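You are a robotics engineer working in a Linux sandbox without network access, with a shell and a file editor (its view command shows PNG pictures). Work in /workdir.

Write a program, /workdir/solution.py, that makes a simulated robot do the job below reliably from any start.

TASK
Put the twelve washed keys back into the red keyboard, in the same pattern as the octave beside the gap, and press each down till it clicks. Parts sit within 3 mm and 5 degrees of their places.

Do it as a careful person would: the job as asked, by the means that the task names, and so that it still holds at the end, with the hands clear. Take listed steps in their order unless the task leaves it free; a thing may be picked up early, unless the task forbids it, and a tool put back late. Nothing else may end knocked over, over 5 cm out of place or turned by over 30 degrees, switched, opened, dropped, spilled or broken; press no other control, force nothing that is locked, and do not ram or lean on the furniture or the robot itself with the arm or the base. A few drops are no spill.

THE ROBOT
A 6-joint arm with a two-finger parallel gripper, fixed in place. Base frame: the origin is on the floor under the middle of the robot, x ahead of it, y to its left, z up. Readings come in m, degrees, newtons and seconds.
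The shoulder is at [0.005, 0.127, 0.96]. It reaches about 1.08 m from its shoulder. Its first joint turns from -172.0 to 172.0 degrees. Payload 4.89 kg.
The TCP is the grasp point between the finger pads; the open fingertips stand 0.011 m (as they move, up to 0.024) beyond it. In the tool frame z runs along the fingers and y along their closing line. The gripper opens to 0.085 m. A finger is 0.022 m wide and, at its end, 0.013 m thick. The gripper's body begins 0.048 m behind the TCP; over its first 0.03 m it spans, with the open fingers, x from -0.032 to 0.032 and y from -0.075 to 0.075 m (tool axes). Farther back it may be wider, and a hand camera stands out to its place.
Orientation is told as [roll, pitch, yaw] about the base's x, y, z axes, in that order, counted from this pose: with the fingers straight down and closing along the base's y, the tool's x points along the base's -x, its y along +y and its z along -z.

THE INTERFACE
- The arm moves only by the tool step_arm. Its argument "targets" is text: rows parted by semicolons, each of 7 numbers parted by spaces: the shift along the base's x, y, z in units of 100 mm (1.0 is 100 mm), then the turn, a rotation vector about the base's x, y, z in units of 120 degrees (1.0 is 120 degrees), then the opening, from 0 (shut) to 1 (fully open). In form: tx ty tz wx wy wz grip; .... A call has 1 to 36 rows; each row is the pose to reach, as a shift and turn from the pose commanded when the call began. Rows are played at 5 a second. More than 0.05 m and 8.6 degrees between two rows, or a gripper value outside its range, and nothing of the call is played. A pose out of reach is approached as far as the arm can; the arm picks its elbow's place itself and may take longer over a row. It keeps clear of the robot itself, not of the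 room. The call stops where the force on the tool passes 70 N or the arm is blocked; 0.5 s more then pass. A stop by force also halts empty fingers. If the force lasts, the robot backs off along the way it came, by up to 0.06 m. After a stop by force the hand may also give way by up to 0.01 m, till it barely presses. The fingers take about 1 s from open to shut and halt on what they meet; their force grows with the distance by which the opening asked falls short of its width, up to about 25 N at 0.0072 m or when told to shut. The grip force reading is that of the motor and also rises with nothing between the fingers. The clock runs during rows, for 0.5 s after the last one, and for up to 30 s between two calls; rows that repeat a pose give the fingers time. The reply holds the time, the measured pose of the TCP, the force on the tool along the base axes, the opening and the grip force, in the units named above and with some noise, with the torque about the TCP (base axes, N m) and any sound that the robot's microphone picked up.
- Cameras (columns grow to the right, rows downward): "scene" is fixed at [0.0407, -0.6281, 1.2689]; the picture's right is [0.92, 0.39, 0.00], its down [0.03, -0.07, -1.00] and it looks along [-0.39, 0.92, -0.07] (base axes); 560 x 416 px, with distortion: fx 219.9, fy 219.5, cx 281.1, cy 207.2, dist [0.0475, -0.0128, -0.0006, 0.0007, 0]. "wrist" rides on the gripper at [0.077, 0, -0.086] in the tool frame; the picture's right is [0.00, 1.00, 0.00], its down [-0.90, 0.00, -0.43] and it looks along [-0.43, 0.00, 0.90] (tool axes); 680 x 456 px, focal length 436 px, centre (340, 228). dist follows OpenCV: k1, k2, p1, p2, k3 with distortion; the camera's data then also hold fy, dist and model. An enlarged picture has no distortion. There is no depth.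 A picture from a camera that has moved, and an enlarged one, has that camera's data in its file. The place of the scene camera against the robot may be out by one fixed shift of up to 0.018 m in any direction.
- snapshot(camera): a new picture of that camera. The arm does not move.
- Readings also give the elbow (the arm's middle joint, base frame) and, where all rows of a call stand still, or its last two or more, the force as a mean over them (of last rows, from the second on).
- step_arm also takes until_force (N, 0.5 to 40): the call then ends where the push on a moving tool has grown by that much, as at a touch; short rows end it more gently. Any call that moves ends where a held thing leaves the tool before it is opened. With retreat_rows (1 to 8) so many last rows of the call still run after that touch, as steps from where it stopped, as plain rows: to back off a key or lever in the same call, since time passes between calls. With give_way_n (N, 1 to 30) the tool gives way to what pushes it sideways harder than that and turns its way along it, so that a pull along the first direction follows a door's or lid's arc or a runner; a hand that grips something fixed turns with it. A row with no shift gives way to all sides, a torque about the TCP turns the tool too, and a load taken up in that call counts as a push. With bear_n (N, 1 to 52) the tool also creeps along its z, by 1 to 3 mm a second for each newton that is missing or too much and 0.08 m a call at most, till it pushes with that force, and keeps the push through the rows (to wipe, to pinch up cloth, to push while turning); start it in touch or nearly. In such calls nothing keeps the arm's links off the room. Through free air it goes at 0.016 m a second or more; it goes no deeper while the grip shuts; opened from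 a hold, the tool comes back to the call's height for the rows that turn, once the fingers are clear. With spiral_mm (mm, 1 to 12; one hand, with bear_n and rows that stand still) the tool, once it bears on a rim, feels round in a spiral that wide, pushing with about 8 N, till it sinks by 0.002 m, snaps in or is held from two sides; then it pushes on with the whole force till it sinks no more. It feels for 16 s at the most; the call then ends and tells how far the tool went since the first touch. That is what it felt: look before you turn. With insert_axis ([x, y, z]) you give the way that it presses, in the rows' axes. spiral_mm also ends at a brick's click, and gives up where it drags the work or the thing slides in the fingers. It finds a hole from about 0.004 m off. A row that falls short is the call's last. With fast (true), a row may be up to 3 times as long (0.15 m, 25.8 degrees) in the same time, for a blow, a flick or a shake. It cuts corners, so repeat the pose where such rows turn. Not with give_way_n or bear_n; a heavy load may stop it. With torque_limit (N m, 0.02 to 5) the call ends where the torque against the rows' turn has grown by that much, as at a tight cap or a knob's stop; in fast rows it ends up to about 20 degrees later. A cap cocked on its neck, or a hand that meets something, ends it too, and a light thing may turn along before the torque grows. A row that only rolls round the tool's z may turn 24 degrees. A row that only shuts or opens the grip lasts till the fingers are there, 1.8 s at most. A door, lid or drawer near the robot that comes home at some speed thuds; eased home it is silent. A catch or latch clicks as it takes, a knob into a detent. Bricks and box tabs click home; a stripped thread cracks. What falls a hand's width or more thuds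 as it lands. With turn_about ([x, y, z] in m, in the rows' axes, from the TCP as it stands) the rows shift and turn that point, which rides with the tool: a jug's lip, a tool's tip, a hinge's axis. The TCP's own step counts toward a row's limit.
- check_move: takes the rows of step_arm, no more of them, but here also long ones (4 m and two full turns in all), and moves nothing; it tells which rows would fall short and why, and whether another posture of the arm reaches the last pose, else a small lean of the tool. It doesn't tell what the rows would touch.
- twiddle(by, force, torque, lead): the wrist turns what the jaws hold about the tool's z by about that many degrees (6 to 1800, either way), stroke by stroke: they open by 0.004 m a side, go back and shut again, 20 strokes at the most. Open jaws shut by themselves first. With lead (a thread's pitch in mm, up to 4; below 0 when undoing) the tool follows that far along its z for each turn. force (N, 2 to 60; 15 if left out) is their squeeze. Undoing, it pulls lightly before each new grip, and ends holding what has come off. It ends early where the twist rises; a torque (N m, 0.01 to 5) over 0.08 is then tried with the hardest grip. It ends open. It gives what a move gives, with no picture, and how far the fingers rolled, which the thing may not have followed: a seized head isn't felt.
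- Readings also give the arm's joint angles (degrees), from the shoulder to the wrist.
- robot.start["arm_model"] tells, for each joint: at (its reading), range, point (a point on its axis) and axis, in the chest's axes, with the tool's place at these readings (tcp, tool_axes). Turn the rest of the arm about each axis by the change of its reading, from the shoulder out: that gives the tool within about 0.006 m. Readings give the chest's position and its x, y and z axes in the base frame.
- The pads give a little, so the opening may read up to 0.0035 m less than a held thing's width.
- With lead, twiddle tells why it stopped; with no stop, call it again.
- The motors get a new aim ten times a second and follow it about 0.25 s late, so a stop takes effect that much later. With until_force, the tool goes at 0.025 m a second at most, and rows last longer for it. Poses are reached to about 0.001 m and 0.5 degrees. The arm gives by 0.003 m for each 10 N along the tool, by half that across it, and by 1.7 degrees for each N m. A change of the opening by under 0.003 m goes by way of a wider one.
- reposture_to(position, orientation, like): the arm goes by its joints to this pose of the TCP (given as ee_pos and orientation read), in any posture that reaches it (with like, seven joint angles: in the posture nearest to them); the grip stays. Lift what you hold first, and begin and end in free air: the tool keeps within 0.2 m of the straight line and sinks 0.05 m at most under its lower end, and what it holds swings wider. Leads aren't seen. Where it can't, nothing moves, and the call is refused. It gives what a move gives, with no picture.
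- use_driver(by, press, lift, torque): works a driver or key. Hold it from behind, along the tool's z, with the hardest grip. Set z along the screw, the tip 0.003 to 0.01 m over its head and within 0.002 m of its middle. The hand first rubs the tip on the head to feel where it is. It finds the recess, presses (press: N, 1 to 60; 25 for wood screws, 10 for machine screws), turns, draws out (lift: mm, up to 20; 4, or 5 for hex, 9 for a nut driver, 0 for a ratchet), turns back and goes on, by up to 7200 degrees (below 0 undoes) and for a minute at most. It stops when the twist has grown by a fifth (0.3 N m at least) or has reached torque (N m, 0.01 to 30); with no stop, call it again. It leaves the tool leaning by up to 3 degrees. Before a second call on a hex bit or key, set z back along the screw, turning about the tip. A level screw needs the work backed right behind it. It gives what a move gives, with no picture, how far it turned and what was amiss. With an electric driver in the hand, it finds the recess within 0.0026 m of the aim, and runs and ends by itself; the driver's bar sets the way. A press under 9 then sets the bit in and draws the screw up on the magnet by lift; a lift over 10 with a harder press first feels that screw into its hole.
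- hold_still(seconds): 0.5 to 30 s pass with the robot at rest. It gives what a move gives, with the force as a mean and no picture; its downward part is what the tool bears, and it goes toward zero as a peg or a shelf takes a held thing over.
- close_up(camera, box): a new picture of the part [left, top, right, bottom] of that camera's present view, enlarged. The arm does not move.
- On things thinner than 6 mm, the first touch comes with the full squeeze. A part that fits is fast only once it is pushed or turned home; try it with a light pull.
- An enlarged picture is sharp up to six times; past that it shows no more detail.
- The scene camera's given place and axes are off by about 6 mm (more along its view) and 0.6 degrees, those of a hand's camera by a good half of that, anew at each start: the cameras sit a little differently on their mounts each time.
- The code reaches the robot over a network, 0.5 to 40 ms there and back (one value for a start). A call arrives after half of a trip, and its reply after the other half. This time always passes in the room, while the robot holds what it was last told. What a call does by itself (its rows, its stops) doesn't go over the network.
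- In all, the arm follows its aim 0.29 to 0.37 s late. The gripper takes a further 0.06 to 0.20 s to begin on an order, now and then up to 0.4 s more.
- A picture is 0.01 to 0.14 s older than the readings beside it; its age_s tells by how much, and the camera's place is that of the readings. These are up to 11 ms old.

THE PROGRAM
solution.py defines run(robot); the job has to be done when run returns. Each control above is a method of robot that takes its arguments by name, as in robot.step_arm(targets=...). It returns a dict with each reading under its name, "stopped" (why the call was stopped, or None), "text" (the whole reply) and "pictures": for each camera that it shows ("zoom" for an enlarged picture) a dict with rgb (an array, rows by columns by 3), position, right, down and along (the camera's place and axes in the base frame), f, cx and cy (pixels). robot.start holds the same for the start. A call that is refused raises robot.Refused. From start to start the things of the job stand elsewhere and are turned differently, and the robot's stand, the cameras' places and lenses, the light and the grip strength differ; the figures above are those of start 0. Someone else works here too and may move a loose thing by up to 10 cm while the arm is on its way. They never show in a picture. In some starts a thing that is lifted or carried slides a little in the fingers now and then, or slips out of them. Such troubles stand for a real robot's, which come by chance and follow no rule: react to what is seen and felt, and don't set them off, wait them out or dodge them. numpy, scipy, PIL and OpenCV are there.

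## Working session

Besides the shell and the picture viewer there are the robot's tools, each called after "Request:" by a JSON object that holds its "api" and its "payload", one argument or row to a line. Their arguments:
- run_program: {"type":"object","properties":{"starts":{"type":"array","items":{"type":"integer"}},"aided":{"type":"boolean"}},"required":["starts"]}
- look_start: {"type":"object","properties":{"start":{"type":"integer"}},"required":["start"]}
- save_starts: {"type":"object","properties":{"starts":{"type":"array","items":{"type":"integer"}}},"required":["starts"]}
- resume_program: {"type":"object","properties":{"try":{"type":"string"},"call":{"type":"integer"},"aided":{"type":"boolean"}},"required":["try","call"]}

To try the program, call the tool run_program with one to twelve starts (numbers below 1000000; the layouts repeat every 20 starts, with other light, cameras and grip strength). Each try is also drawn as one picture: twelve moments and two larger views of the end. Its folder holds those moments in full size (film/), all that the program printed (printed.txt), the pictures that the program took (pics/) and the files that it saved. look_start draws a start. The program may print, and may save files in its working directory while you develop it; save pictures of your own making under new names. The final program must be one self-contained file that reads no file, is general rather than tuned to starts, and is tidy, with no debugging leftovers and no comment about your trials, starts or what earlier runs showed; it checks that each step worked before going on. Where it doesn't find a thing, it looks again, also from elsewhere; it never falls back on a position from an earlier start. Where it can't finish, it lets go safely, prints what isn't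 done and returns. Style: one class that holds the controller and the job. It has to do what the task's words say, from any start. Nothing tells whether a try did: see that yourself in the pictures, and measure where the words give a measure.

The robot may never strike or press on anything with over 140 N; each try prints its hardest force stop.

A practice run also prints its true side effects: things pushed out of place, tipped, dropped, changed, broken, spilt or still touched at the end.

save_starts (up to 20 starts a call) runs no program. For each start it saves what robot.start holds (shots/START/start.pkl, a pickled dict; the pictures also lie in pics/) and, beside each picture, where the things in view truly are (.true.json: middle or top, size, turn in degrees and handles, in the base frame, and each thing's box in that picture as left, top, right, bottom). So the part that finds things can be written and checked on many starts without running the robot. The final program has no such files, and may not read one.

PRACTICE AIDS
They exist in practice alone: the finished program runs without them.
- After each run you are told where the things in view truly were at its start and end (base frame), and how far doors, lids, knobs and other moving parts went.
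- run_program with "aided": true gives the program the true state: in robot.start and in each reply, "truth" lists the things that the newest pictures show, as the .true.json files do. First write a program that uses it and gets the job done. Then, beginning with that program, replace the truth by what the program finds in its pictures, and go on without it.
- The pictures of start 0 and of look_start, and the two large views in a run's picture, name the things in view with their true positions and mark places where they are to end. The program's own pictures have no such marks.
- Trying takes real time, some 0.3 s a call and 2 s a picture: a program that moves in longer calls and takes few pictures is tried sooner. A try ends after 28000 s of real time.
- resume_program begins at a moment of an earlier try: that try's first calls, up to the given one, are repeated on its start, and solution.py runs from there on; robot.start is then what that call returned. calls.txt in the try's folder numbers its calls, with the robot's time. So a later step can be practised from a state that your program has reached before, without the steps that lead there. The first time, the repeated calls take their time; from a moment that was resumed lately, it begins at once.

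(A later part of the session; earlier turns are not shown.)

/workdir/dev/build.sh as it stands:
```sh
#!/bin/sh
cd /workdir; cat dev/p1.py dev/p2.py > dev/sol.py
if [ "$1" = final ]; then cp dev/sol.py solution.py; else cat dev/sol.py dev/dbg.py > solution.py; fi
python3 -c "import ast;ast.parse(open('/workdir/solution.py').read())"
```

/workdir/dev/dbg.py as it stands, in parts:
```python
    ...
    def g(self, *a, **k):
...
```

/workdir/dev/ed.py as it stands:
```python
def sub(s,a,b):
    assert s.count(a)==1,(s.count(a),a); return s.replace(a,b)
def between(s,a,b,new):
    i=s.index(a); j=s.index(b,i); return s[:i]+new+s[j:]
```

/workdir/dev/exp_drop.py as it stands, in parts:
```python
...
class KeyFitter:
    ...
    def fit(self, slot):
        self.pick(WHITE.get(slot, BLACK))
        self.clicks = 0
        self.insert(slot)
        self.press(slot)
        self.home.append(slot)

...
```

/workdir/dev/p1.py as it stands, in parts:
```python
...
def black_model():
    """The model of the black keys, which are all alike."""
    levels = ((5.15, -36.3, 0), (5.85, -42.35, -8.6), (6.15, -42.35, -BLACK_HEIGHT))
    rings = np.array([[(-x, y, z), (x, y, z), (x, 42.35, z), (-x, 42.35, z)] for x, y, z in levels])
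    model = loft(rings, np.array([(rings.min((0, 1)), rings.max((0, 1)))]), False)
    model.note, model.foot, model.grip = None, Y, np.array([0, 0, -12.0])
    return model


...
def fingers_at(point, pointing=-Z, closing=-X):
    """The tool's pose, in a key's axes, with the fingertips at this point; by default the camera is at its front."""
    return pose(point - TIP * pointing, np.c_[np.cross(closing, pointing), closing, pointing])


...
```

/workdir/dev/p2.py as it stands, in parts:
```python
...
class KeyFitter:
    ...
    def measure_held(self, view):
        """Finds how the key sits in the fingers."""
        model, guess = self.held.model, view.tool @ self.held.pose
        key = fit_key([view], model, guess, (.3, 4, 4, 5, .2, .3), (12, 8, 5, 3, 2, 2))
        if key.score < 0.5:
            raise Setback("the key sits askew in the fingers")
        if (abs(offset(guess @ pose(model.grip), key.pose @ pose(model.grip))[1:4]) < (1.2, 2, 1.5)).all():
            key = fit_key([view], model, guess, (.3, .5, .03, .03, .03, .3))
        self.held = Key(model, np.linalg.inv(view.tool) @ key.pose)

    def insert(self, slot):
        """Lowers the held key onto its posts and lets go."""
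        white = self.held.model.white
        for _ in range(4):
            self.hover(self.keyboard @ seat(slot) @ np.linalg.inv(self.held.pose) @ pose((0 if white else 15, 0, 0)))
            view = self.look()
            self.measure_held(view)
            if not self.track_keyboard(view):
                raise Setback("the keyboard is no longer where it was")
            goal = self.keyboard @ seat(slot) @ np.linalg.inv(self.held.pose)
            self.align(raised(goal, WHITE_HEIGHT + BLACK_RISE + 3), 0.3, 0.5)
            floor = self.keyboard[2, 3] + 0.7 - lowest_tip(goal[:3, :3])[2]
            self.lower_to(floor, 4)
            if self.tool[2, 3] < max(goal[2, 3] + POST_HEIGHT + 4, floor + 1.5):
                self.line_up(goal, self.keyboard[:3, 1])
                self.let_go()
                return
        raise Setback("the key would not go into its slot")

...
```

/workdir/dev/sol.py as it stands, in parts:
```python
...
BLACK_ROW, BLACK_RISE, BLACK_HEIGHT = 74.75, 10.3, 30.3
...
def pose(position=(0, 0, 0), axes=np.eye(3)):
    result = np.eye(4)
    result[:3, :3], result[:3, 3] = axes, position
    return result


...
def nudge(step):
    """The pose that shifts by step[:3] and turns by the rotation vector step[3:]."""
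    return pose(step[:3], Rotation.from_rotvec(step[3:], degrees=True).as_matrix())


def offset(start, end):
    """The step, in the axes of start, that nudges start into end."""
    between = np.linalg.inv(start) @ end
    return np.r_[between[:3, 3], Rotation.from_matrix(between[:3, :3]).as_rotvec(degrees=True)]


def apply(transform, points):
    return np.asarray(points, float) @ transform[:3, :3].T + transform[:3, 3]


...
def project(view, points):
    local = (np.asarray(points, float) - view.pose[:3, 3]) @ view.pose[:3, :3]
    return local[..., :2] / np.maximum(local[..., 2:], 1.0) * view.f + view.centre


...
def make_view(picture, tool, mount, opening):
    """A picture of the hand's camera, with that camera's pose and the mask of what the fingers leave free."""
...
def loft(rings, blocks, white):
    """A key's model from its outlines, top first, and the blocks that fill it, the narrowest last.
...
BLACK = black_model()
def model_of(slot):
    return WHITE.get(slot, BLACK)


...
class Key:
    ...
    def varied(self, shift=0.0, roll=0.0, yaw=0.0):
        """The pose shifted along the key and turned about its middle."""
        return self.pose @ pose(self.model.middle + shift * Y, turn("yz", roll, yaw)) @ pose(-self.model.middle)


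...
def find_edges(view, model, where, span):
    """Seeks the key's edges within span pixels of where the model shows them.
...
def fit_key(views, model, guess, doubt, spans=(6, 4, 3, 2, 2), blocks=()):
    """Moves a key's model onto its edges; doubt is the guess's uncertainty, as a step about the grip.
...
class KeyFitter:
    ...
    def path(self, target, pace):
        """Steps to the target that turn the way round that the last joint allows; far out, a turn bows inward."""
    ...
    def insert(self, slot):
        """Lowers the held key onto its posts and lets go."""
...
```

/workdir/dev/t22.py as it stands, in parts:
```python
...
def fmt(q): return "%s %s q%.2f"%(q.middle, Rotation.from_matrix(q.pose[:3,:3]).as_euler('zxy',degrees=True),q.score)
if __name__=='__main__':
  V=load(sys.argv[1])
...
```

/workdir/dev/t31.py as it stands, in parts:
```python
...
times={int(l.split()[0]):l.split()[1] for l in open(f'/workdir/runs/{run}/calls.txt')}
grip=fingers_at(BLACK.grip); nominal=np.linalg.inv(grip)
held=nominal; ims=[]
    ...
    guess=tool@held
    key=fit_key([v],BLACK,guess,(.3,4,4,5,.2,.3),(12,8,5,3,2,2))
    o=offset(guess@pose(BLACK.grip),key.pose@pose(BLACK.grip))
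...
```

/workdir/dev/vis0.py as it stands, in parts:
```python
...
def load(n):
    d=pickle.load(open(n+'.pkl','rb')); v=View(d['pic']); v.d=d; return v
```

View /workdir/pics/a.png

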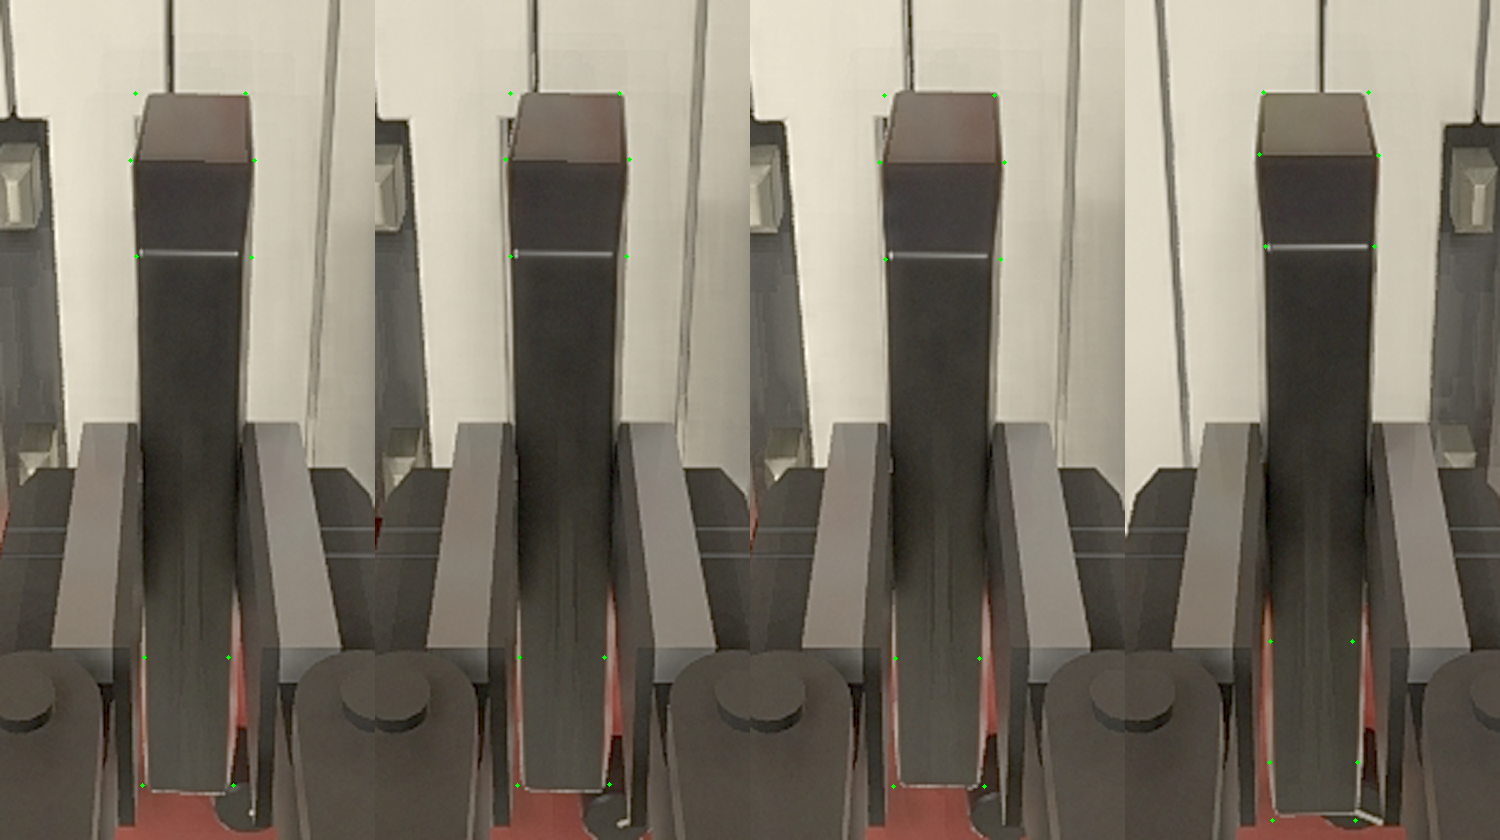

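```bash
cd /workdir/dev; cat > t32.py <<'E'
import glob,pickle,numpy as np,cv2,sys
from sol import *
out=[]
for f in sorted(glob.glob('/workdir/runs/0[23]*/views.pkl')):
    try: V=pickle.load(open(f,'rb'))
    except Exception as e: continue
    prev=None
    for n,v in enumerate(V):
        h=v.get('held')
        if h and 'png' in v and 'fits' in v:
            out.append(dict(run=f.split('/')[-2],n=n,again=prev==n-1,**v)); prev=n
pickle.dump(out,open('held.pkl','wb')); print(len(out),sum(o['held'][0]=='blk' for o in out),sum(o['held'][0]=='blk' and o['again'] for o in out),sum(o['held'][0]!='blk' and o['again'] for o in out))
np.set_printoptions(precision=1,suppress=True,linewidth=200)
for i,o in enumerate(out):
    m=model_of(o['held'][0]); g=o['tool']@o['held'][1]; k=o['fits'][0]
    d=offset(g@pose(m.grip),k[1]@pose(m.grip))
    nxt=i+1<len(out) and out[i+1]['again']
    if not o['again'] and (abs(d[1:4])>(2,2.5,2)).any(): print(i,o['run'],o['n'],o['held'][0],d[1:4],'%.2f'%k[2],'RETRY' if nxt else '')
E
python3 t32.py | cut -c1-80 | awk 'NR==1{print;next}{printf "%s | ", $0; if(NR%2)print ""}'
```

```text
441 203 41 19
34 021_start13 31 A [-0.1 -3.9  0.5] 0.91  | 38 021_start13 42 G [-0.3 -4.7  0.7] 0.82  | 
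73 028_start4 35 D [-0.7  2.7  0.9] 0.62 RETRY | 78 028_start4 47 F [-1.1 -2.6 -4.7] 0.67  | 
81 028_start4 53 D [-0.3  2.8  1.2] 0.72 RETRY | 89 028_start4 75 blk [-0.5  2.7 -1.5] 0.95 RETRY | 
93 028_start4 80 blk [-0.4  2.8 -1.3] 0.94  | 94 028_start4 82 blk [ 0.8  3.4 -3.5] 0.83 RETRY | 
168 030_start38 17 E [ 0.1 -3.1 -0.3] 0.74  | 179 031_start10 14 D [ 0.1 -3.8  0.7] 0.79  | 
184 031_start10 68 B [-0.3 -2.8  1.3] 0.73  | 227 031_start18 144 blk [-4.8  8.1 -6.2] 0.66 RETRY | 
231 031_start18 154 blk [-2.1  0.8 -2.4] 0.81 RETRY | 261 035_start1 77 blk [ 0.4 -4.4  0.3] 0.84  | 
327 036_start20 17 E [ 0.1 -2.2  2. ] 0.86  | 382 036_start24 30 C [-0.3  2.9  1.4] 0.69  | 
384 036_start24 34 E [-0.7 -2.3 -3.8] 0.69  | 393 036_start24 58 blk [-0.5  2.6 -2.4] 0.95  | 
394 036_start24 60 blk [-0.6  2.5 -3.1] 0.94  | 395 036_start24 62 blk [ 0.4  2.5 -2.9] 0.87 RETRY | 
416 038_start110 33 blk [-1.1  3.8  0.6] 0.83 RETRY | 421 038_start110 40 blk [-1.3  3.6  0.7] 0.82 RETRY | 
423 038_start110 43 blk [-1.2  3.5  1.1] 0.86  | 
```

```bash
cd /workdir/dev; cat > t33.py <<'E'
import pickle,numpy as np,cv2,sys
from sol import *
H=pickle.load(open('held.pkl','rb'))
def view(o):
    rgb=cv2.imdecode(o['png'],1)
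    return make_view(dict(rgb=rgb,f=o['f'],cx=o['cx'],cy=o['cy']),o['tool'],o['mount'],o['gap'])
def tile(v,poses,label,s=2.0):
    im=cv2.resize(v.rgb[130:456,290:390,::-1].astype(np.uint8),None,fx=s,fy=s,interpolation=cv2.INTER_CUBIC)
    im=np.uint8(255*(im/255.)**.55); im=np.vstack([im,np.zeros((50,im.shape[1],3),np.uint8)])
    for where,c in zip(poses,((0,255,0),(255,0,255),(0,255,255))):
        for q in (project(v,apply(where,BLACK.corners[[0,1,2,3,4,5,8,9]]))-(290,130)+.5)*s-.5: cv2.circle(im,tuple(np.round(q).astype(int)),2,c,-1)
    cv2.putText(im,label,(2,14),0,.5,(0,0,255),1)
    return im
if __name__=='__main__':
    ims=[]
    for i in map(int,sys.argv[1:]):
        o=H[i]; ims.append(tile(view(o),[o['tool']@o['held'][1],o['fits'][-1][1]],str(i)))
    cv2.imwrite('/workdir/pics/a.png',np.hstack(ims))
E
python3 t33.py 416 421 423 261 393 395 227 89; python3 - <<'E'
import pickle,numpy as np,sys
sys.path.insert(0,'/workdir/dev')
from sol import *
np.set_printoptions(precision=1,suppress=True,linewidth=200)
H=pickle.load(open('/workdir/dev/held.pkl','rb'))
seen={}
for i,o in enumerate(H):
    if o['held'][0]=='blk' and not o['again']:
        cam=o['tool']@o['mount']; v=SimpleNamespace(pose=cam,f=o['f'],centre=np.array([o['cx'],o['cy']])-.5)
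        r=project(v,apply(o['tool']@o['held'][1],(0,42.35,0)))[1]
        seen.setdefault(o['run'],[]).append('%.0f%s'%(r,'R'*(i+1<len(H) and H[i+1]['again'])))
for k,x in seen.items(): print(k[:3]+k[9:],' '.join(x),end=' | ')
E
```

```text
02111 433R 436 441 433 437 | 02112 427 428 430 430 427 | 02113 437R 435 437 440 439 | 02814 434 441 437 433R 439 | 02815 425 431 428 429 428 | 0284 450 448 473R 473 483R | 03016 432 429 428R 426R 428 | 03017 434 434R 443 436 440 | 03019 438 440 434 435 431 | 03026 432 427 423 431R 429 | 03033 426 421R 421 424 422 | 03038 433 427 430 435 432 | 03110 443 444R 443 444 441 | 03114 436 444 436 435 435 437 436 436 430 436 436 | 03116 428 432 429 431 427 | 03118 424 428 424 425R 427R 423 | 03214 438R 430 437 433 435 | 0351 433 426 436 433 429 | 0352 432 432 433 433 430 | 0353 434 428 431 438 436 | 0355 420 422 416 421 423 | 0356 425 427 430 426R 425 | 0357 437 440 434 437R 438 | 03620 432 434 428 434 431 | 03621 445 443 444R 444 444 | 03622 416 422 419 424R 417 | 03623 439 437 431 438 447 | 03624 425R 423R 449 451 457R | 03625 441 442 433 434 436 | 038110 453R 448R 452R 455 452 | 038111 451R 452R 445 449 447R | 
```

View /workdir/pics/a.png

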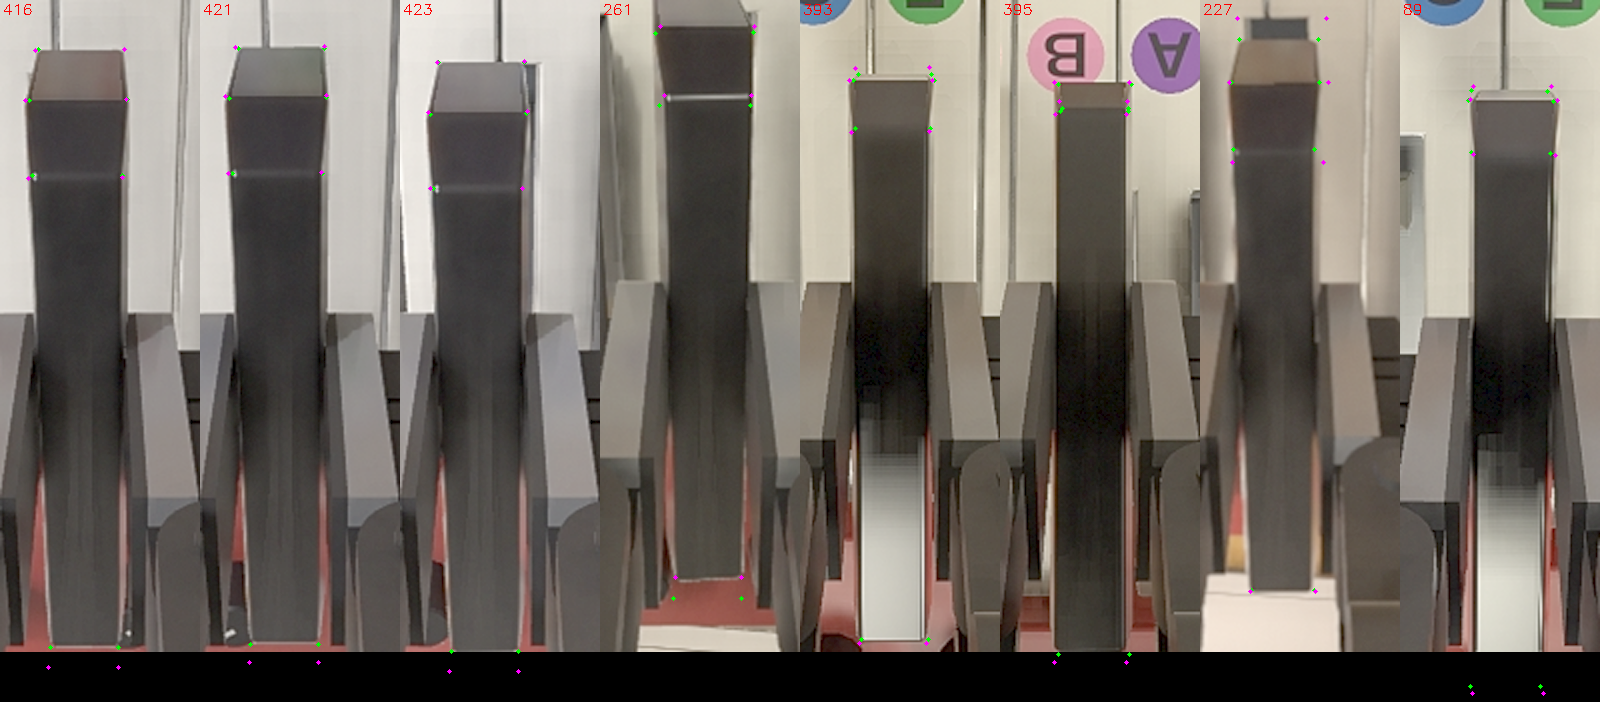

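```bash
cd /workdir/dev; cat > t34.py <<'E'
from t33 import *
np.set_printoptions(precision=2,suppress=True,linewidth=200)
rows={}
for i,o in enumerate(H):
    if o['held'][0]!='blk' or o['again']: continue
    if (o['tool'][2,2]>-.99): continue
    v=view(o); g=o['tool']@o['held'][1]
    k=fit_key([v],BLACK,g,(.3,1.5,.03,.03,.03,.3),(6,4,3,2,2))
    pts,found,outw,st=find_edges(v,BLACK,k.pose,4)
    r=((found-project(v,apply(k.pose,pts)))*outw).sum(1)
    groups={'bottom':(pts[:,2]<-30.2),'crease':(abs(pts[:,2]+8.6)<.01)&(abs(pts[:,0])<5),'rear':(pts[:,1]>42.3)&(pts[:,2]>-.01),
      'frontside':(pts[:,1]<-42.3)&(pts[:,2]<-8.7)&(pts[:,2]>-30.2),'slopeside':(pts[:,1]>-42.3)&(pts[:,1]<-36.4),
      's1':(pts[:,2]>-.01)&(pts[:,1]<-15),'s2':(pts[:,2]>-.01)&(pts[:,1]>=-15)&(pts[:,1]<15),'s3':(pts[:,2]>-.01)&(pts[:,1]>=15)&(pts[:,1]<42.3)}
    for n,m in groups.items():
        rows.setdefault(n,[]).append((m.sum(),np.median(r[m&(st>.4)]) if (m&(st>.4)).any() else np.nan))
    rows.setdefault('y',[]).append((0,offset(g,k.pose)[1]))
for n,x in rows.items():
    x=np.array(x); print(n,'n',np.median(x[:,0]),'nan',np.isnan(x[:,1]).sum(),'of',len(x),np.nanpercentile(x[:,1],(5,25,50,75,95)))
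E
python3 t34.py
```

```text
bottom n 17.0 nan 0 of 156 [-0.92 -0.46 -0.21 -0.01  0.12]
crease n 16.0 nan 0 of 156 [-0.15  0.02  0.09  0.32  1.39]
rear n 14.0 nan 3 of 156 [-1.51 -0.63 -0.22  0.05  0.41]
frontside n 0.0 nan 156 of 156 [nan nan nan nan nan]
slopeside n 30.0 nan 0 of 156 [0.36 0.6  0.83 1.   1.32]
s1 n 12.0 nan 0 of 156 [-0.04  0.13  0.28  0.42  0.84]
s2 n 5.0 nan 1 of 156 [-0.28 -0.11 -0.02  0.14  1.35]
s3 n 18.0 nan 0 of 156 [-0.4  -0.22 -0.12 -0.06 -0.01]
y n 0.0 nan 0 of 156 [-0.48 -0.18 -0.04  0.11  0.41]
numpy/lib/_nanfunctions_impl.py:1406: RuntimeWarning: All-NaN slice encountered
  return _nanquantile_unchecked(
```

```bash
cd /workdir/dev; cat > t35.py <<'E'
from t33 import *
import sol,glob,warnings
warnings.simplefilter('ignore')
np.set_printoptions(precision=2,suppress=True,linewidth=200)
def bm(top,mid,bot):
    levels = ((top, -36.3, 0), (mid, -42.35, -8.6), (bot, -42.35, -BLACK_HEIGHT))
    rings = np.array([[(-x, y, z), (x, y, z), (x, 42.35, z), (-x, 42.35, z)] for x, y, z in levels])
    model = loft(rings, np.array([(rings.min((0, 1)), rings.max((0, 1)))]), False)
    model.note, model.foot, model.grip = None, Y, np.array([0, 0, -12.0])
    return model
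S=[(o,view(o)) for o in H if o['held'][0]=='blk' and not o['again'] and o['tool'][2,2]<-.99][::2]
T=[]
for f in sorted(glob.glob('/workdir/runs/03[068]*/views.pkl')):
    V=pickle.load(open(f,'rb'))
    for n in range(len(V)-3):
        if len(V[n]['home'])==7 and V[n]['held'] is None and V[n]['gap']<1 and len(V[n].get('fits',()))==5:
            T.append(([view(o) for o in V[n:n+4]],[q[1] for q in V[n]['fits']][::2])); break
print(len(S),len(T))
if __name__=='__main__':
  for dims in ((5.15,5.85,6.15),(5.15,6.15,6.15),(5.2,6.1,6.1),(5.25,6.05,6.05),(5.2,6.2,6.2)):
    m=bm(*dims); A=[];B=[]
    for o,v in S:
        g=o['tool']@o['held'][1]
        k=fit_key([v],m,g,(.3,4,4,5,.2,.3),(12,8,5,3,2,2)); A.append([*offset(g@pose(m.grip),k.pose@pose(m.grip))[1:4],k.score])
        free=v.free.copy(); v.free[405:]=0
        k=fit_key([v],m,g,(.3,4,4,5,.2,.3),(12,8,5,3,2,2)); B.append([*offset(g@pose(m.grip),k.pose@pose(m.grip))[1:4],k.score]); v.free=free
    C=[]
    for vs,ps in T:
        for p in ps:
            k=fit_key(vs,m,p,(4, 6, 6, 6, 15, 4), (10, 7, 5, 3, 2, 2)); r=fit_key(vs,m,k.varied(0,0,180),(4, 6, 6, 6, 15, 4), (10, 7, 5, 3, 2, 2))
            C.append((k.score,k.score-r.score,k.pose[2,3]))
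    print(dims,'\n rear seen',np.mean(A,0),np.std(A,0),'\n no rear',np.mean(B,0),np.std(B,0),'\n tray',np.mean(C,0),np.min(C,0))
E
time python3 t35.py
```

```text
78 14
(5.15, 5.85, 6.15) 
 rear seen [ 0.02 -0.19  0.27  0.81] [0.45 0.81 0.48 0.06] 
 no rear [-0.82  2.7   0.68  0.9 ] [0.38 1.41 0.58 0.05] 
 tray [  0.86   0.24 754.39] [  0.67   0.19 753.91]
(5.15, 6.15, 6.15) 
 rear seen [ 0.03 -0.25  0.21  0.93] [0.39 0.71 0.49 0.05] 
 no rear [-0.35  1.07  0.47  0.95] [0.32 1.27 0.56 0.04] 
 tray [  0.85   0.25 754.34] [  0.63   0.17 753.87]
(5.2, 6.1, 6.1) 
 rear seen [ 0.04 -0.29  0.23  0.92] [0.38 0.7  0.49 0.06] 
 no rear [-0.29  0.85  0.44  0.94] [0.33 1.32 0.57 0.04] 
 tray [  0.85   0.25 754.29] [  0.64   0.16 753.84]
(5.25, 6.05, 6.05) 
 rear seen [ 0.05 -0.29  0.26  0.91] [0.41 0.52 0.49 0.06] 
 no rear [-0.2   0.56  0.4   0.93] [0.34 1.35 0.58 0.04] 
 tray [  0.86   0.25 754.25] [  0.63   0.17 753.83]
(5.2, 6.2, 6.2) 
 rear seen [ 0.07 -0.36  0.24  0.94] [0.36 0.73 0.49 0.05] 
 no rear [-0.09  0.17  0.36  0.95] [0.32 1.27 0.57 0.04] 
 tray [  0.84   0.25 754.31] [  0.61   0.17 753.83]
real	1m32.037s
user	1m27.697s
sys	0m3.027s
```

```bash
cd /workdir/dev; cat > t36.py <<'E'
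from t35 import *
m=bm(5.25,6.15,6.15)
S=[(o,v) for o,v in S if project(v,apply(o['tool']@o['held'][1],(0,42.35,0)))[1]<432][:25]
D=(.3,4,4,5,.2,.3)
def single(sp): return lambda v,g: fit_key([v],m,g,D,sp)
def multi(v,g): return max((fit_key([v],m,g@pose((0,0,-d)),D,(12,8,5,3,2,2)) for d in (0,5)),key=lambda k:k.score)
for name,f in (('12',single((12,8,5,3,2,2))),('18',single((18,12,8,5,3,2,2))),('multi',multi)):
    line=[]
    for err in ((0,0,0),(0,4,0),(0,7,0),(-1.5,5,0),(-2,7,0),(3,0,0),(-4,0,0),(0,0,6),(0,0,-6),(0,4,5),(0,4,-5),(0,-3,0)):
        ok=0
        for o,v in S:
            t=fit_key([v],m,o['tool']@o['held'][1],(.3,1,.03,.03,.03,.3)).pose
            g=t@pose(m.grip)@nudge(np.r_[0,err,0,0])@pose(-m.grip)
            k=f(v,g); ok+=(abs(offset(t@pose(m.grip),k.pose@pose(m.grip))[1:4])<(.8,1.5,1.5)).all()
        line.append('%s:%d'%(','.join(map(str,err)),ok))
    print(name,len(S),' '.join(line))
E
time python3 t36.py
```

```text
78 14
12 25 0,0,0:21 0,4,0:5 0,7,0:4 -1.5,5,0:7 -2,7,0:2 3,0,0:19 -4,0,0:0 0,0,6:16 0,0,-6:21 0,4,5:3 0,4,-5:22 0,-3,0:21
18 25 0,0,0:21 0,4,0:4 0,7,0:4 -1.5,5,0:6 -2,7,0:4 3,0,0:18 -4,0,0:0 0,0,6:16 0,0,-6:21 0,4,5:3 0,4,-5:20 0,-3,0:21
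multi 25 0,0,0:21 0,4,0:21 0,7,0:20 -1.5,5,0:21 -2,7,0:21 3,0,0:21 -4,0,0:0 0,0,6:20 0,0,-6:21 0,4,5:19 0,4,-5:21 0,-3,0:21
real	1m22.646s
user	1m18.755s
sys	0m2.922s
```

```bash
cd /workdir/dev; cat > e13.py <<'E'
from ed import sub
s=open('p1.py').read()
s=sub(s,'''    levels = ((5.15, -36.3, 0), (5.85, -42.35, -8.6), (6.15, -42.35, -BLACK_HEIGHT))
''','''    levels = ((5.25, -36.3, 0), (6.15, -42.35, -8.6), (6.15, -42.35, -BLACK_HEIGHT))
''')
s=sub(s,'''    """The model of the black keys, which are all alike."""
''','''    """The model of the black keys, which are all alike. The grip leaves both ends in the camera's view."""
''')
s=sub(s,"np.array([0, 0, -12.0])","np.array([0, 5.0, -12.0])")
open('p1.py','w').write(s)
s=open('p2.py').read()
s=sub(s,'''        """Finds how the key sits in the fingers."""
        model, guess = self.held.model, view.tool @ self.held.pose
        key = fit_key([view], model, guess, (.3, 4, 4, 5, .2, .3), (12, 8, 5, 3, 2, 2))
''','''        """Finds how the key sits in the fingers, where it may have slid."""
        model, guess = self.held.model, view.tool @ self.held.pose
        key, *slid = (fit_key([view], model, guess @ pose(slide), (.3, 4, 4, 5, .2, .3), (12, 8, 5, 3, 2, 2))
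                      for slide in (0 * Z, -5 * Z, 4 * Y, -4 * Y))
        key = max([key] + [rival for rival in slid if rival.score > key.score + 0.02], key=lambda fit: fit.score)
''')
s=sub(s,"pose((0 if white else 15, 0, 0))","pose((0 if white else 20, 0, 0))")
open('p2.py','w').write(s)
E
python3 e13.py; ./build.sh; cat > t37.py <<'E'
from t33 import *
import warnings; warnings.simplefilter('ignore')
np.set_printoptions(precision=1,suppress=True,linewidth=200)
for i,o in enumerate(H):
    if o['again']: continue
    m=model_of(o['held'][0]); v=view(o); g=o['tool']@o['held'][1]
    ks=[fit_key([v],m,g@pose(s),(.3,4,4,5,.2,.3),(12,8,5,3,2,2)) for s in (0*Z,-5*Z,4*Y,-4*Y)]
    off=[offset(g@pose(m.grip),k.pose@pose(m.grip))[1:4] for k in ks]
    b=max([0]+[j for j in (1,2,3) if ks[j].score>ks[0].score+.02],key=lambda j:ks[j].score)
    nxt=i+1<len(H) and H[i+1]['again']
    if not (abs(off[b])<(1.2,2,1.5)).all() and (b or m is BLACK): print(i,o['run'][:3]+o['run'][9:],o['held'][0],'R'*nxt,off[0],'%.2f'%ks[0].score,*(('->',b,off[b],'%.2f'%ks[b].score) if b else ()))
E
time python3 t37.py; python3 - <<'E'
s=open('/workdir/dev/t31.py').read()
s=s.replace("grip=fingers_at(BLACK.grip)","grip=fingers_at(BLACK.grip*(X+Z))").replace("key=fit_key([v],BLACK,guess,(.3,4,4,5,.2,.3),(12,8,5,3,2,2))","key=max((fit_key([v],BLACK,guess@pose(d),(.3,4,4,5,.2,.3),(12,8,5,3,2,2)) for d in (0*Z,-5*Z,4*Y,-4*Y)),key=lambda k:k.score)")
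open('/workdir/dev/t31.py','w').write(s)
E
python3 t31.py 037_start110 038_start110 289 / 312 / 371 | cut -c1-62;  python3 t31.py 037_start111 038_start111 285 / 453 | cut -c1-62
```

```text
3 02110 F  [ 0.4 -1.6 -0.2] 0.73 -> 2 [1.8 4.1 8.3] 0.79
39 02113 blk R [-1.8 -0.5  0.8] 0.65 -> 1 [-0.4 -5.6  0.2] 0.99
47 02814 E  [ 0.6 -0.8 -0.6] 0.72 -> 1 [ 0.7 -2.  -0.7] 0.75
86 0284 G  [ 0.  -1.8  1.2] 0.69 -> 1 [-0.1 -2.5  0.5] 0.71
94 0284 blk R [ 0.2  0.2 -1.6] 0.88
164 03033 blk  [ 0.4 -0.7  1.5] 0.90
166 03038 C  [ 0.1 -1.5 -0.8] 0.74 -> 2 [0.9 1.7 4. ] 0.89
168 03038 E  [ 0.1 -3.1 -0.3] 0.74 -> 2 [ 1.1 -0.9  4.7] 0.83
169 03038 F  [-0.  -1.5  0.3] 0.73 -> 2 [0.9 0.9 5.4] 0.82
170 03038 G  [ 0.2 -0.6 -0.6] 0.74 -> 2 [1.3 2.1 5. ] 0.87
221 03118 A  [-0.1  1.1  0.3] 0.73 -> 2 [1.9 3.8 8.1] 0.77
231 03118 blk R [-0.1 -2.6  0.6] 0.72 -> 1 [ 0.  -2.8  0.8] 0.77
258 0351 blk  [-0.5 -1.7  0.5] 0.66 -> 1 [ 0.3 -5.3 -0. ] 0.89
261 0351 blk  [ 0.4 -4.4  0.4] 0.84
267 0352 C R [ 0.  -0.3 -0.4] 0.74 -> 2 [1.2 2.7 5.4] 0.77
283 0353 blk  [ 0.1 -0.6  1.6] 0.96
290 0355 F  [-0.1  0.  -0.2] 0.72 -> 2 [1.6 3.2 7.6] 0.80
388 03624 G  [-0.3 -1.1 -1. ] 0.60 -> 1 [-0.6 -2.4 -3.1] 0.66
395 03624 blk R [-0.2 -0.2 -2. ] 0.92
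289 free [-0.1  1.   1.9  0.6  0.   0.3] 0.99 tight [ 0.   1.5

312 free [-0.2 -0.7  2.1  0.1 -0.   0.2] 0.91 FREE [-0.1 -0.1 

371 free [-0.   1.3  1.6 -0.3  0.   0.3] 0.93 FREE [ 0.1  1.9 
285 free [ 0.1  1.3 -4.5 -1.7  0.  -0.1] 0.80 FREE [-0.1  0.3 

453 free [-0.1 -0.3 -0.9 -0.3 -0.  -0.1] 0.86 tight [-0.  -0.5
real	1m12.475s
user	1m11.474s
sys	0m0.466s
```

```bash
cd /workdir/dev; cat > e14.py <<'E'
from ed import sub
s=open('p2.py').read()
s=sub(s,'''        key, *slid = (fit_key([view], model, guess @ pose(slide), (.3, 4, 4, 5, .2, .3), (12, 8, 5, 3, 2, 2))
                      for slide in (0 * Z, -5 * Z, 4 * Y, -4 * Y))
        key = max([key] + [rival for rival in slid if rival.score > key.score + 0.02], key=lambda fit: fit.score)
''','''        key, slid = (fit_key([view], model, start, (.3, 4, 4, 5, .2, .3), (12, 8, 5, 3, 2, 2))
                     for start in (guess, guess @ pose(-5 * Z)))
        key = slid if slid.score > key.score + 0.08 else key
''')
open('p2.py','w').write(s)
E
python3 e14.py; ./build.sh
cat > rt.sh <<'E'
#!/bin/sh
# rt.sh RUNPREFIX: insert attempts per key
for d in /workdir/runs/$1*; do echo "$(basename $d): $(awk '/ insert\(/{if(k)printf "%s:%d ",k,n; k=$2; sub(/insert\(/,"",k); sub(/\).*/,"",k); n=0} /measure_held/{n++} END{printf "%s:%d",k,n}' $d/log.txt)"; done
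E
chmod +x rt.sh; ./rt.sh 036; ./rt.sh 038
```

```text
036_start20: C:1 D:1 E:1 F:3 G:1 A:1 B:1 C#:1 D#:1 F#:1 G#:1 A#:1
036_start21: C:1 D:2 E:2 F:1 G:1 A:1 B:1 C#:1 D#:1 F#:2 G#:1 A#:1
036_start22: C:1 D:1 E:1 F:2 G:3 A:1 B:1 C#:1 D#:1 F#:1 G#:2 A#:1
036_start23: C:1 E:1 F:1 G:1 A:1 B:1 D:1 C#:1 D#:1 F#:1 G#:1 A#:1
036_start24: C:1 D:1 E:1 F:1 A:1 B:1 G:1 C#:2 D#:2 F#:1 G#:1 A#:2
036_start25: C:1 D:1 E:1 F:1 G:1 A:1 B:1 C#:1 D#:1 F#:1 G#:1 A#:1
038_start110: C:1 D:1 E:1 F:1 G:1 A:1 B:1 C#:2 D#:3 F#:2 G#:1 A#:1
038_start111: C:1 D:1 E:1 F:1 G:1 A:1 B:1 C#:2 D#:2 F#:1 G#:1 A#:3
```

Request:
{"api": "run_program", "payload": {
  "starts": [110,111,22,24]
}}

```text
start 110: the program ran to its end; ended at 506 s after 352 calls; force stops 0; side effects: none; picture: runs/039_start110/film.png
truly, at the start (base frame, m): practice keyboard middle [0.041, 0.767, 0.75], turned -44.0 degrees; red dot key middle [0.255, 0.507, 0.734], turned -45.0 degrees; orange dot key middle [0.411, 0.351, 0.734], turned -45.0 degrees; yellow dot key middle [0.317, 0.445, 0.734], turned -45.0 degrees; green dot key middle [0.38, 0.383, 0.734], turned -45.0 degrees; blue dot key middle [0.224, 0.538, 0.734], turned -45.0 degrees; purple dot key middle [0.349, 0.414, 0.734], turned -45.0 degrees; pink dot key middle [0.286, 0.476, 0.734], turned -45.0 degrees; black key middle [0.323, 0.606, 0.739], turned -45.0 degrees; black key middle [0.362, 0.567, 0.739], turned -45.0 degrees; black key middle [0.401, 0.528, 0.739], turned -45.0 degrees; black key middle [0.44, 0.489, 0.739], turned -45.0 degrees; black key middle [0.479, 0.45, 0.739], turned -45.0 degrees; drying tray middle [0.35, 0.477, 0.726], turned -45.0 degrees; keyboard leaflet middle [0.205, 0.96, 0.853],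 turned -48.0 degrees
truly, at the end (base frame, m): practice keyboard middle [0.041, 0.767, 0.75], turned -44.0 degrees; red dot key middle [0.038, 0.732, 0.746], turned -43.0 degrees; orange dot key middle [0.055, 0.716, 0.746], turned -44.0 degrees; yellow dot key middle [0.072, 0.7, 0.746], turned -44.0 degrees; green dot key middle [0.089, 0.684, 0.746], turned -43.0 degrees; blue dot key middle [0.106, 0.668, 0.746], turned -44.0 degrees; purple dot key middle [0.123, 0.651, 0.746], turned -44.0 degrees; pink dot key middle [0.14, 0.635, 0.746], turned -44.0 degrees; black key middle [0.061, 0.744, 0.752], turned -44.0 degrees; black key middle [0.082, 0.724, 0.752], turned -43.0 degrees; black key middle [0.112, 0.696, 0.751], turned -44.0 degrees; black key middle [0.131, 0.678, 0.752], turned -44.0 degrees; black key middle [0.151, 0.659, 0.752], turned -44.0 degrees; keyboard leaflet middle [0.205, 0.96, 0.853], turned -48.0 degrees
All twelve keys are home.

start 111: the program ran to its end; ended at 552 s after 387 calls; force stops 0; side effects: none; picture: runs/039_start111/film.png
truly, at the start (base frame, m): practice keyboard middle [0.016, 0.713, 0.75], turned -43.0 degrees; red dot key middle [0.22, 0.472, 0.734], turned -45.0 degrees; orange dot key middle [0.375, 0.316, 0.734], turned -45.0 degrees; yellow dot key middle [0.282, 0.409, 0.734], turned -45.0 degrees; green dot key middle [0.344, 0.347, 0.734], turned -45.0 degrees; blue dot key middle [0.189, 0.503, 0.734], turned -45.0 degrees; purple dot key middle [0.313, 0.378, 0.734], turned -45.0 degrees; pink dot key middle [0.251, 0.441, 0.734], turned -45.0 degrees; black key middle [0.288, 0.571, 0.739], turned -45.0 degrees; black key middle [0.327, 0.532, 0.739], turned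 -45.0 degrees; black key middle [0.366, 0.493, 0.739], turned -45.0 degrees; black key middle [0.404, 0.454, 0.739], turned -45.0 degrees; black key middle [0.443, 0.415, 0.739], turned -45.0 degrees; drying tray middle [0.315, 0.442, 0.726], turned -45.0 degrees; tall power valve middle [0.625, 0.116, 0.796], turned -35.0 degrees
truly, at the end (base frame, m): practice keyboard middle [0.016, 0.713, 0.75], turned -43.0 degrees; red dot key middle [0.013, 0.679, 0.746], turned -43.0 degrees; orange dot key middle [0.03, 0.663, 0.746], turned -43.0 degrees; yellow dot key middle [0.047, 0.647, 0.746], turned -43.0 degrees; green dot key middle [0.065, 0.63, 0.746], turned -43.0 degrees; blue dot key middle [0.082, 0.614, 0.746], turned -43.0 degrees; purple dot key middle [0.099, 0.598, 0.746], turned -43.0 degrees; pink dot key middle [0.116, 0.582, 0.746], turned -43.0 degrees; black key middle [0.037, 0.69, 0.752], turned -43.0 degrees; black key middle [0.057, 0.671, 0.751], turned -43.0 degrees; black key middle [0.087, 0.643, 0.752], turned -43.0 degrees; black key middle [0.107, 0.625, 0.752], turned -43.0 degrees; black key middle [0.127, 0.606, 0.752], turned -43.0 degrees; keyboard leaflet middle [0.138, 0.946, 0.853], turned -44.0 degrees
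All twelve keys are home.

start 22: the program ran to its end; ended at 513 s after 359 calls; force stops 0; side effects: none; picture: runs/039_start22/film.png
truly, at the start (base frame, m): practice keyboard middle [-0.006, 0.85, 0.75], turned -49.0 degrees; red dot key middle [0.185, 0.578, 0.734], turned -45.0 degrees; orange dot key middle [0.34, 0.422, 0.734], turned -45.0 degrees; yellow dot key middle [0.247, 0.515, 0.734], turned -45.0 degrees; green dot key middle [0.309, 0.453, 0.734], turned -45.0 degrees; blue dot key middle [0.153, 0.609, 0.734], turned -45.0 degrees; purple dot key middle [0.278, 0.484, 0.734], turned -45.0 degrees; pink dot key middle [0.216, 0.547, 0.734], turned -45.0 degrees; black key middle [0.252, 0.677, 0.739], turned -45.0 degrees; black key middle [0.291, 0.638, 0.739], turned -45.0 degrees; black key middle [0.33, 0.599, 0.739], turned -45.0 degrees; black key middle [0.369, 0.56, 0.739], turned -45.0 degrees; black key middle [0.408, 0.521, 0.739], turned -45.0 degrees; drying tray middle [0.279, 0.548, 0.726], turned -45.0 degrees; keyboard leaflet middle [0.2, 0.982, 0.853], turned -45.0 degrees
truly, at the end (base frame, m): practice keyboard middle [-0.006, 0.85, 0.75], turned -49.0 degrees; red dot key middle [-0.013, 0.816, 0.746], turned -49.0 degrees; orange dot key middle [0.003, 0.799, 0.746], turned -49.0 degrees; yellow dot key middle [0.019, 0.781, 0.746], turned -49.0 degrees; green dot key middle [0.034, 0.763, 0.746], turned -49.0 degrees; blue dot key middle [0.05, 0.746, 0.746], turned -49.0 degrees; purple dot key middle [0.065, 0.728, 0.746], turned -49.0 degrees; pink dot key middle [0.081, 0.711, 0.746], turned -49.0 degrees; black key middle [0.012, 0.826, 0.752], turned -49.0 degrees; black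 key middle [0.031, 0.805, 0.752], turned -48.0 degrees; black key middle [0.058, 0.774, 0.752], turned -48.0 degrees; black key middle [0.076, 0.754, 0.752], turned -49.0 degrees; black key middle [0.094, 0.733, 0.751], turned -48.0 degrees; keyboard leaflet middle [0.2, 0.982, 0.853], turned -45.0 degrees
All twelve keys are home.

start 24: the program ran to its end; ended at 934 s after 836 calls; force stops 0; side effects: none; picture: runs/039_start24/film.png
truly, at the start (base frame, m): practice keyboard middle [-0.025, 0.928, 0.75], turned 131.0 degrees; red dot key middle [0.185, 0.648, 0.734], turned -45.0 degrees; orange dot key middle [0.34, 0.493, 0.734], turned -45.0 degrees; yellow dot key middle [0.247, 0.586, 0.734], turned -45.0 degrees; green dot key middle [0.309, 0.524, 0.734], turned -45.0 degrees; blue dot key middle [0.153, 0.68, 0.734], turned -45.0 degrees; purple dot key middle [0.278, 0.555, 0.734], turned -45.0 degrees; pink dot key middle [0.216, 0.617, 0.734], turned -45.0 degrees; black key middle [0.252, 0.747, 0.739], turned -45.0 degrees; black key middle [0.291, 0.709, 0.739], turned -45.0 degrees; black key middle [0.33, 0.67, 0.739], turned -45.0 degrees; black key middle [0.369, 0.631, 0.739], turned -45.0 degrees; black key middle [0.408, 0.592, 0.739], turned -45.0 degrees; bulbous rectifier valve middle [0.55, 0.253, 0.802], turned -15.0 degrees; tall power valve middle [0.59, 0.293, 0.796], turned -35.0 degrees; short preamp valve middle [0.511, 0.214, 0.785], turned -65.0 degrees
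truly, at the end (base frame, m): practice keyboard middle [-0.026, 0.922, 0.75], turned 136.0 degrees; red dot key middle [-0.022, 0.957, 0.746], turned 136.0 degrees; orange dot key middle [-0.039, 0.973, 0.746], turned 136.0 degrees; yellow dot key middle [-0.056, 0.989, 0.746], turned 136.0 degrees; green dot key middle [-0.073, 1.006, 0.746], turned 136.0 degrees; blue dot key middle [-0.09, 1.022, 0.746], turned 136.0 degrees; purple dot key middle [-0.107, 1.038, 0.746], turned 136.0 degrees; black key middle [-0.046, 0.946, 0.752], turned 136.0 degrees; keyboard leaflet middle [0.183, 1.061, 0.853], turned -45.0 degrees
All twelve keys are home.
```

```bash
cd /workdir/dev; ./rt.sh 039; grep -h "measure_held" ../runs/039_start*/log.txt | sed 's/.*held-off//' | tr -d '[]' | awk '{if ($3*$3>4 || $4*$4>2.2) print}' | head; echo; grep -B7 -A1 "measure_held" ../runs/039_start111/log.txt | grep -c lower_to; awk '/ insert\(/{print} /lower_to\(.*, 4\)/{print}' ../runs/039_start111/log.txt | cut -c1-110 | tail -24
```

```text
039_start110: C:1 D:1 E:1 F:1 G:1 A:1 B:1 C#:1 D#:1 F#:1 G#:1 A#:1
039_start111: C:1 D:1 E:1 F:1 G:2 A:1 B:1 C#:1 D#:1 F#:1 G#:1 A#:1
039_start22: C:1 D:1 E:1 F:1 G:1 A:1 B:1 C#:1 D#:1 F#:1 G#:1 A#:1
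039_start24: C:1 D:1 E:1 F:1 G:1 A:1 B:1 C#:1 D#:1 F#:1 G#:1 A#:2
  0.1  0.5 -3.   0.6  0.   0.2
  0.2  0.4 -2.9  0.1  0.   0.1
  0.5 -1.3  2.6  1.2  0.  -0. 
  0.3  0.1 -3.  -3.7  0.   0.1
  0.4  0.9  3.2  1.6  0.  -0.1
  0.4 -1.  -1.3 -3.4  0.   0.1
 -0.9  0.2 -0.2 -3.5 -0.1 -0.8
 -0.2  0.5 -0.4 12.5 -0.1 -0.6

13
   t70 lower_to(781.01, 4) tip-kb 1.3 F[-1.5, -0.5, -0.1]
  t96 insert(D)
   t104 lower_to(780.99, 4) tip-kb 1.0 F[-0.9, -0.1, 0.0]
  t130 insert(E)
   t141 lower_to(780.99, 4) tip-kb 1.4 F[-0.4, 1.3, -0.7]
  t165 insert(F)
   t178 lower_to(780.99, 4) tip-kb 0.6 F[0.4, -0.5, 0.4]
  t205 insert(G)
   t210 lower_to(780.99, 4) tip-kb 19.6 F[0.6, 0.0, 1.6]
   t217 lower_to(780.99, 4) tip-kb 0.4 F[-0.2, -0.7, -0.4]
  t246 insert(A)
   t255 lower_to(780.99, 4) tip-kb 1.1 F[-0.2, 0.5, -1.2]
  t281 insert(B)
   t291 lower_to(780.99, 4) tip-kb 1.0 F[1.1, 0.7, 1.9]
  t328 insert(C#)
   t347 lower_to(780.99, 4) tip-kb 4.0 F[-0.2, 0.9, -0.5]
  t376 insert(D#)
   t388 lower_to(780.99, 4) tip-kb -0.1 F[-2.3, -1.1, 7.6]
  t422 insert(F#)
   t441 lower_to(780.99, 4) tip-kb 4.6 F[-1.1, -0.5, -0.2]
  t470 insert(G#)
   t483 lower_to(780.99, 4) tip-kb 5.0 F[-2.0, -1.2, -1.9]
  t511 insert(A#)
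   t523 lower_to(780.99, 4) tip-kb 9.3 F[-0.6, 0.1, 0.1]
```

```bash
cd /workdir/runs; n=$(grep -n "insert(A#)" 039_start24/log.txt | head -1 | cut -d: -f1); sed -n "$((n-6)),$((n+24))p" 039_start24/log.txt | cut -c1-200 | sed 's/  */ /g'; grep "leans" 039_start24/log.txt | sed -n 3p | cut -c1-200;  n=$(grep -n "insert(A#)" 036_start24/log.txt | head -1 | cut -d: -f1); sed -n "$((n)),$((n+20))p" 036_start24/log.txt | grep "lower_to\|measure_held\|press" | cut -c1-200 | sed 's/  */ /g'
```

```text
 t752 pick(blk[429.4 574.2 754.5][ 0.4 -0.1 -44.2]q0.93, [ 0. 14.3 14.5][180. -30. -90.]) held-off [ 0. 0. -0.2 0. 0. 0. ]
 fit view55 blk[429.3 574.1 755. ][ 0.4 -0.1 -44.2]q0.95
 t764 take(blk[429.3 574.1 755. ][ 0.4 -0.1 -44.2]q0.95, [ 0. 14.3 14.5][180. -30. -90.], 12.30)
 t764 align([439.2 584.3 786.5][-180. -29.6 -134.2], 0.60, 1.00) miss [-0. -0.6 -1.2 -0.1 -0.1 -0.2]
 t767 lower_to(769.57, 5, 3) tip-kb -13.0 F[0.0, -0.6, 1.0]
 t769 set_fingers(0) gap 12.8
 t771 insert(A#)
 t782 measure_held(view56) held-off [-0.9 0.2 -0.2 -3.5 -0.1 -0.8]
 fit view56 blk[-86.3 968.2 822.8][ -3. 0.3 135.4]q0.49
 fit view56 blk[-86.3 967.8 822.8][ -3.9 0.3 135.1]q0.59
 t782 track_keyboard(view56) -> True kb [ 50.1 915.9 756.2][ 0. 0. 135.8]
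 t782 align([-106.4 946.3 815. ][180. -26.5 46.7], 0.30, 0.50) miss [-0.1 0.1 -1.2 -0.1 -0.2 0.1]
 t794 lower_to(783.51, 4) tip-kb 23.0 F[1.1, 0.4, 1.1]
 t803 measure_held(view57) held-off [-0.2 0.5 -0.4 12.5 -0.1 -0.6]
 fit view57 blk[-83.9 971.1 815.5][ 15.7 -0.1 135.9]q0.57
 fit view57 blk[-84.1 970.8 817.5][ 15.7 -0.1 135.8]q0.77
 t803 track_keyboard(view57) -> True kb [ 50.2 916. 756.2][ 0. 0. 135.8]
 t803 align([-110.7 940.8 812.1][179.7 -42.5 46.6], 0.30, 0.50) miss [ 0.3 0. -0.1 0. -0.2 -0.2]
 t805 lower_to(782.21, 4) tip-kb 9.5 F[-0.6, -0.4, 0.8]
 line_up from [ 1. -0.8 12.3] to [ 1. -0.8 12.3]
 t810 set_fingers(18.80) gap 18.3
 t811 press(A#) tip-kb 9.0
 ! snap 
 t820 review()
 t837 put_back([ 19.5 995.2 756.4][ 0. 0. 131.5])
 t837 slide_keyboard([-270, 77, -18], [1. 0. 0.], 83.12)
 t843 lower_to(762.44, 5, 3) tip-kb -17.5 F[-0.8, 0.1, 0.0]
 t859 locate_keyboard() leans C:15/45 D:30/46 E:30/46 F:40/47 G:45/83 C#:15/1 D#:15/1 F#:40/3 n=8
 t859 find_keyboard() -> view62
 t859 look_from_above([ 50.2 916. 756.2]) -> view62
 t866 calibrate(view62) -> True kb [ -7.7 971.5 756.2][ 0. 0. 136.1] mount [ 1.6 1.5 -1.7 0.2 -0.1 0.2]
   t129 locate_keyboard() leans E:15/45 F:15/45 G:15/45 A:30/46 B:40/47 F#:15/1 G#:15/1 A#:30/2 n=12
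 t827 measure_held(view62) held-off [ 0.5 0.7 2.2 -2.9 0. -0.1]
 t830 lower_to(783.59, 4) tip-kb 11.6 F[-2.4, 1.7, 1.0]
 t839 measure_held(view63) held-off [ 0.3 1. 4. -5.3 0. 0.3]
 t842 lower_to(783.62, 4) tip-kb 5.1 F[-0.6, -1.0, -1.0]
 t850 press(A#) tip-kb 7.9
 t882 lower_to(762.53, 5, 3) tip-kb -18.2 F[-0.4, 0.1, -0.1]
```

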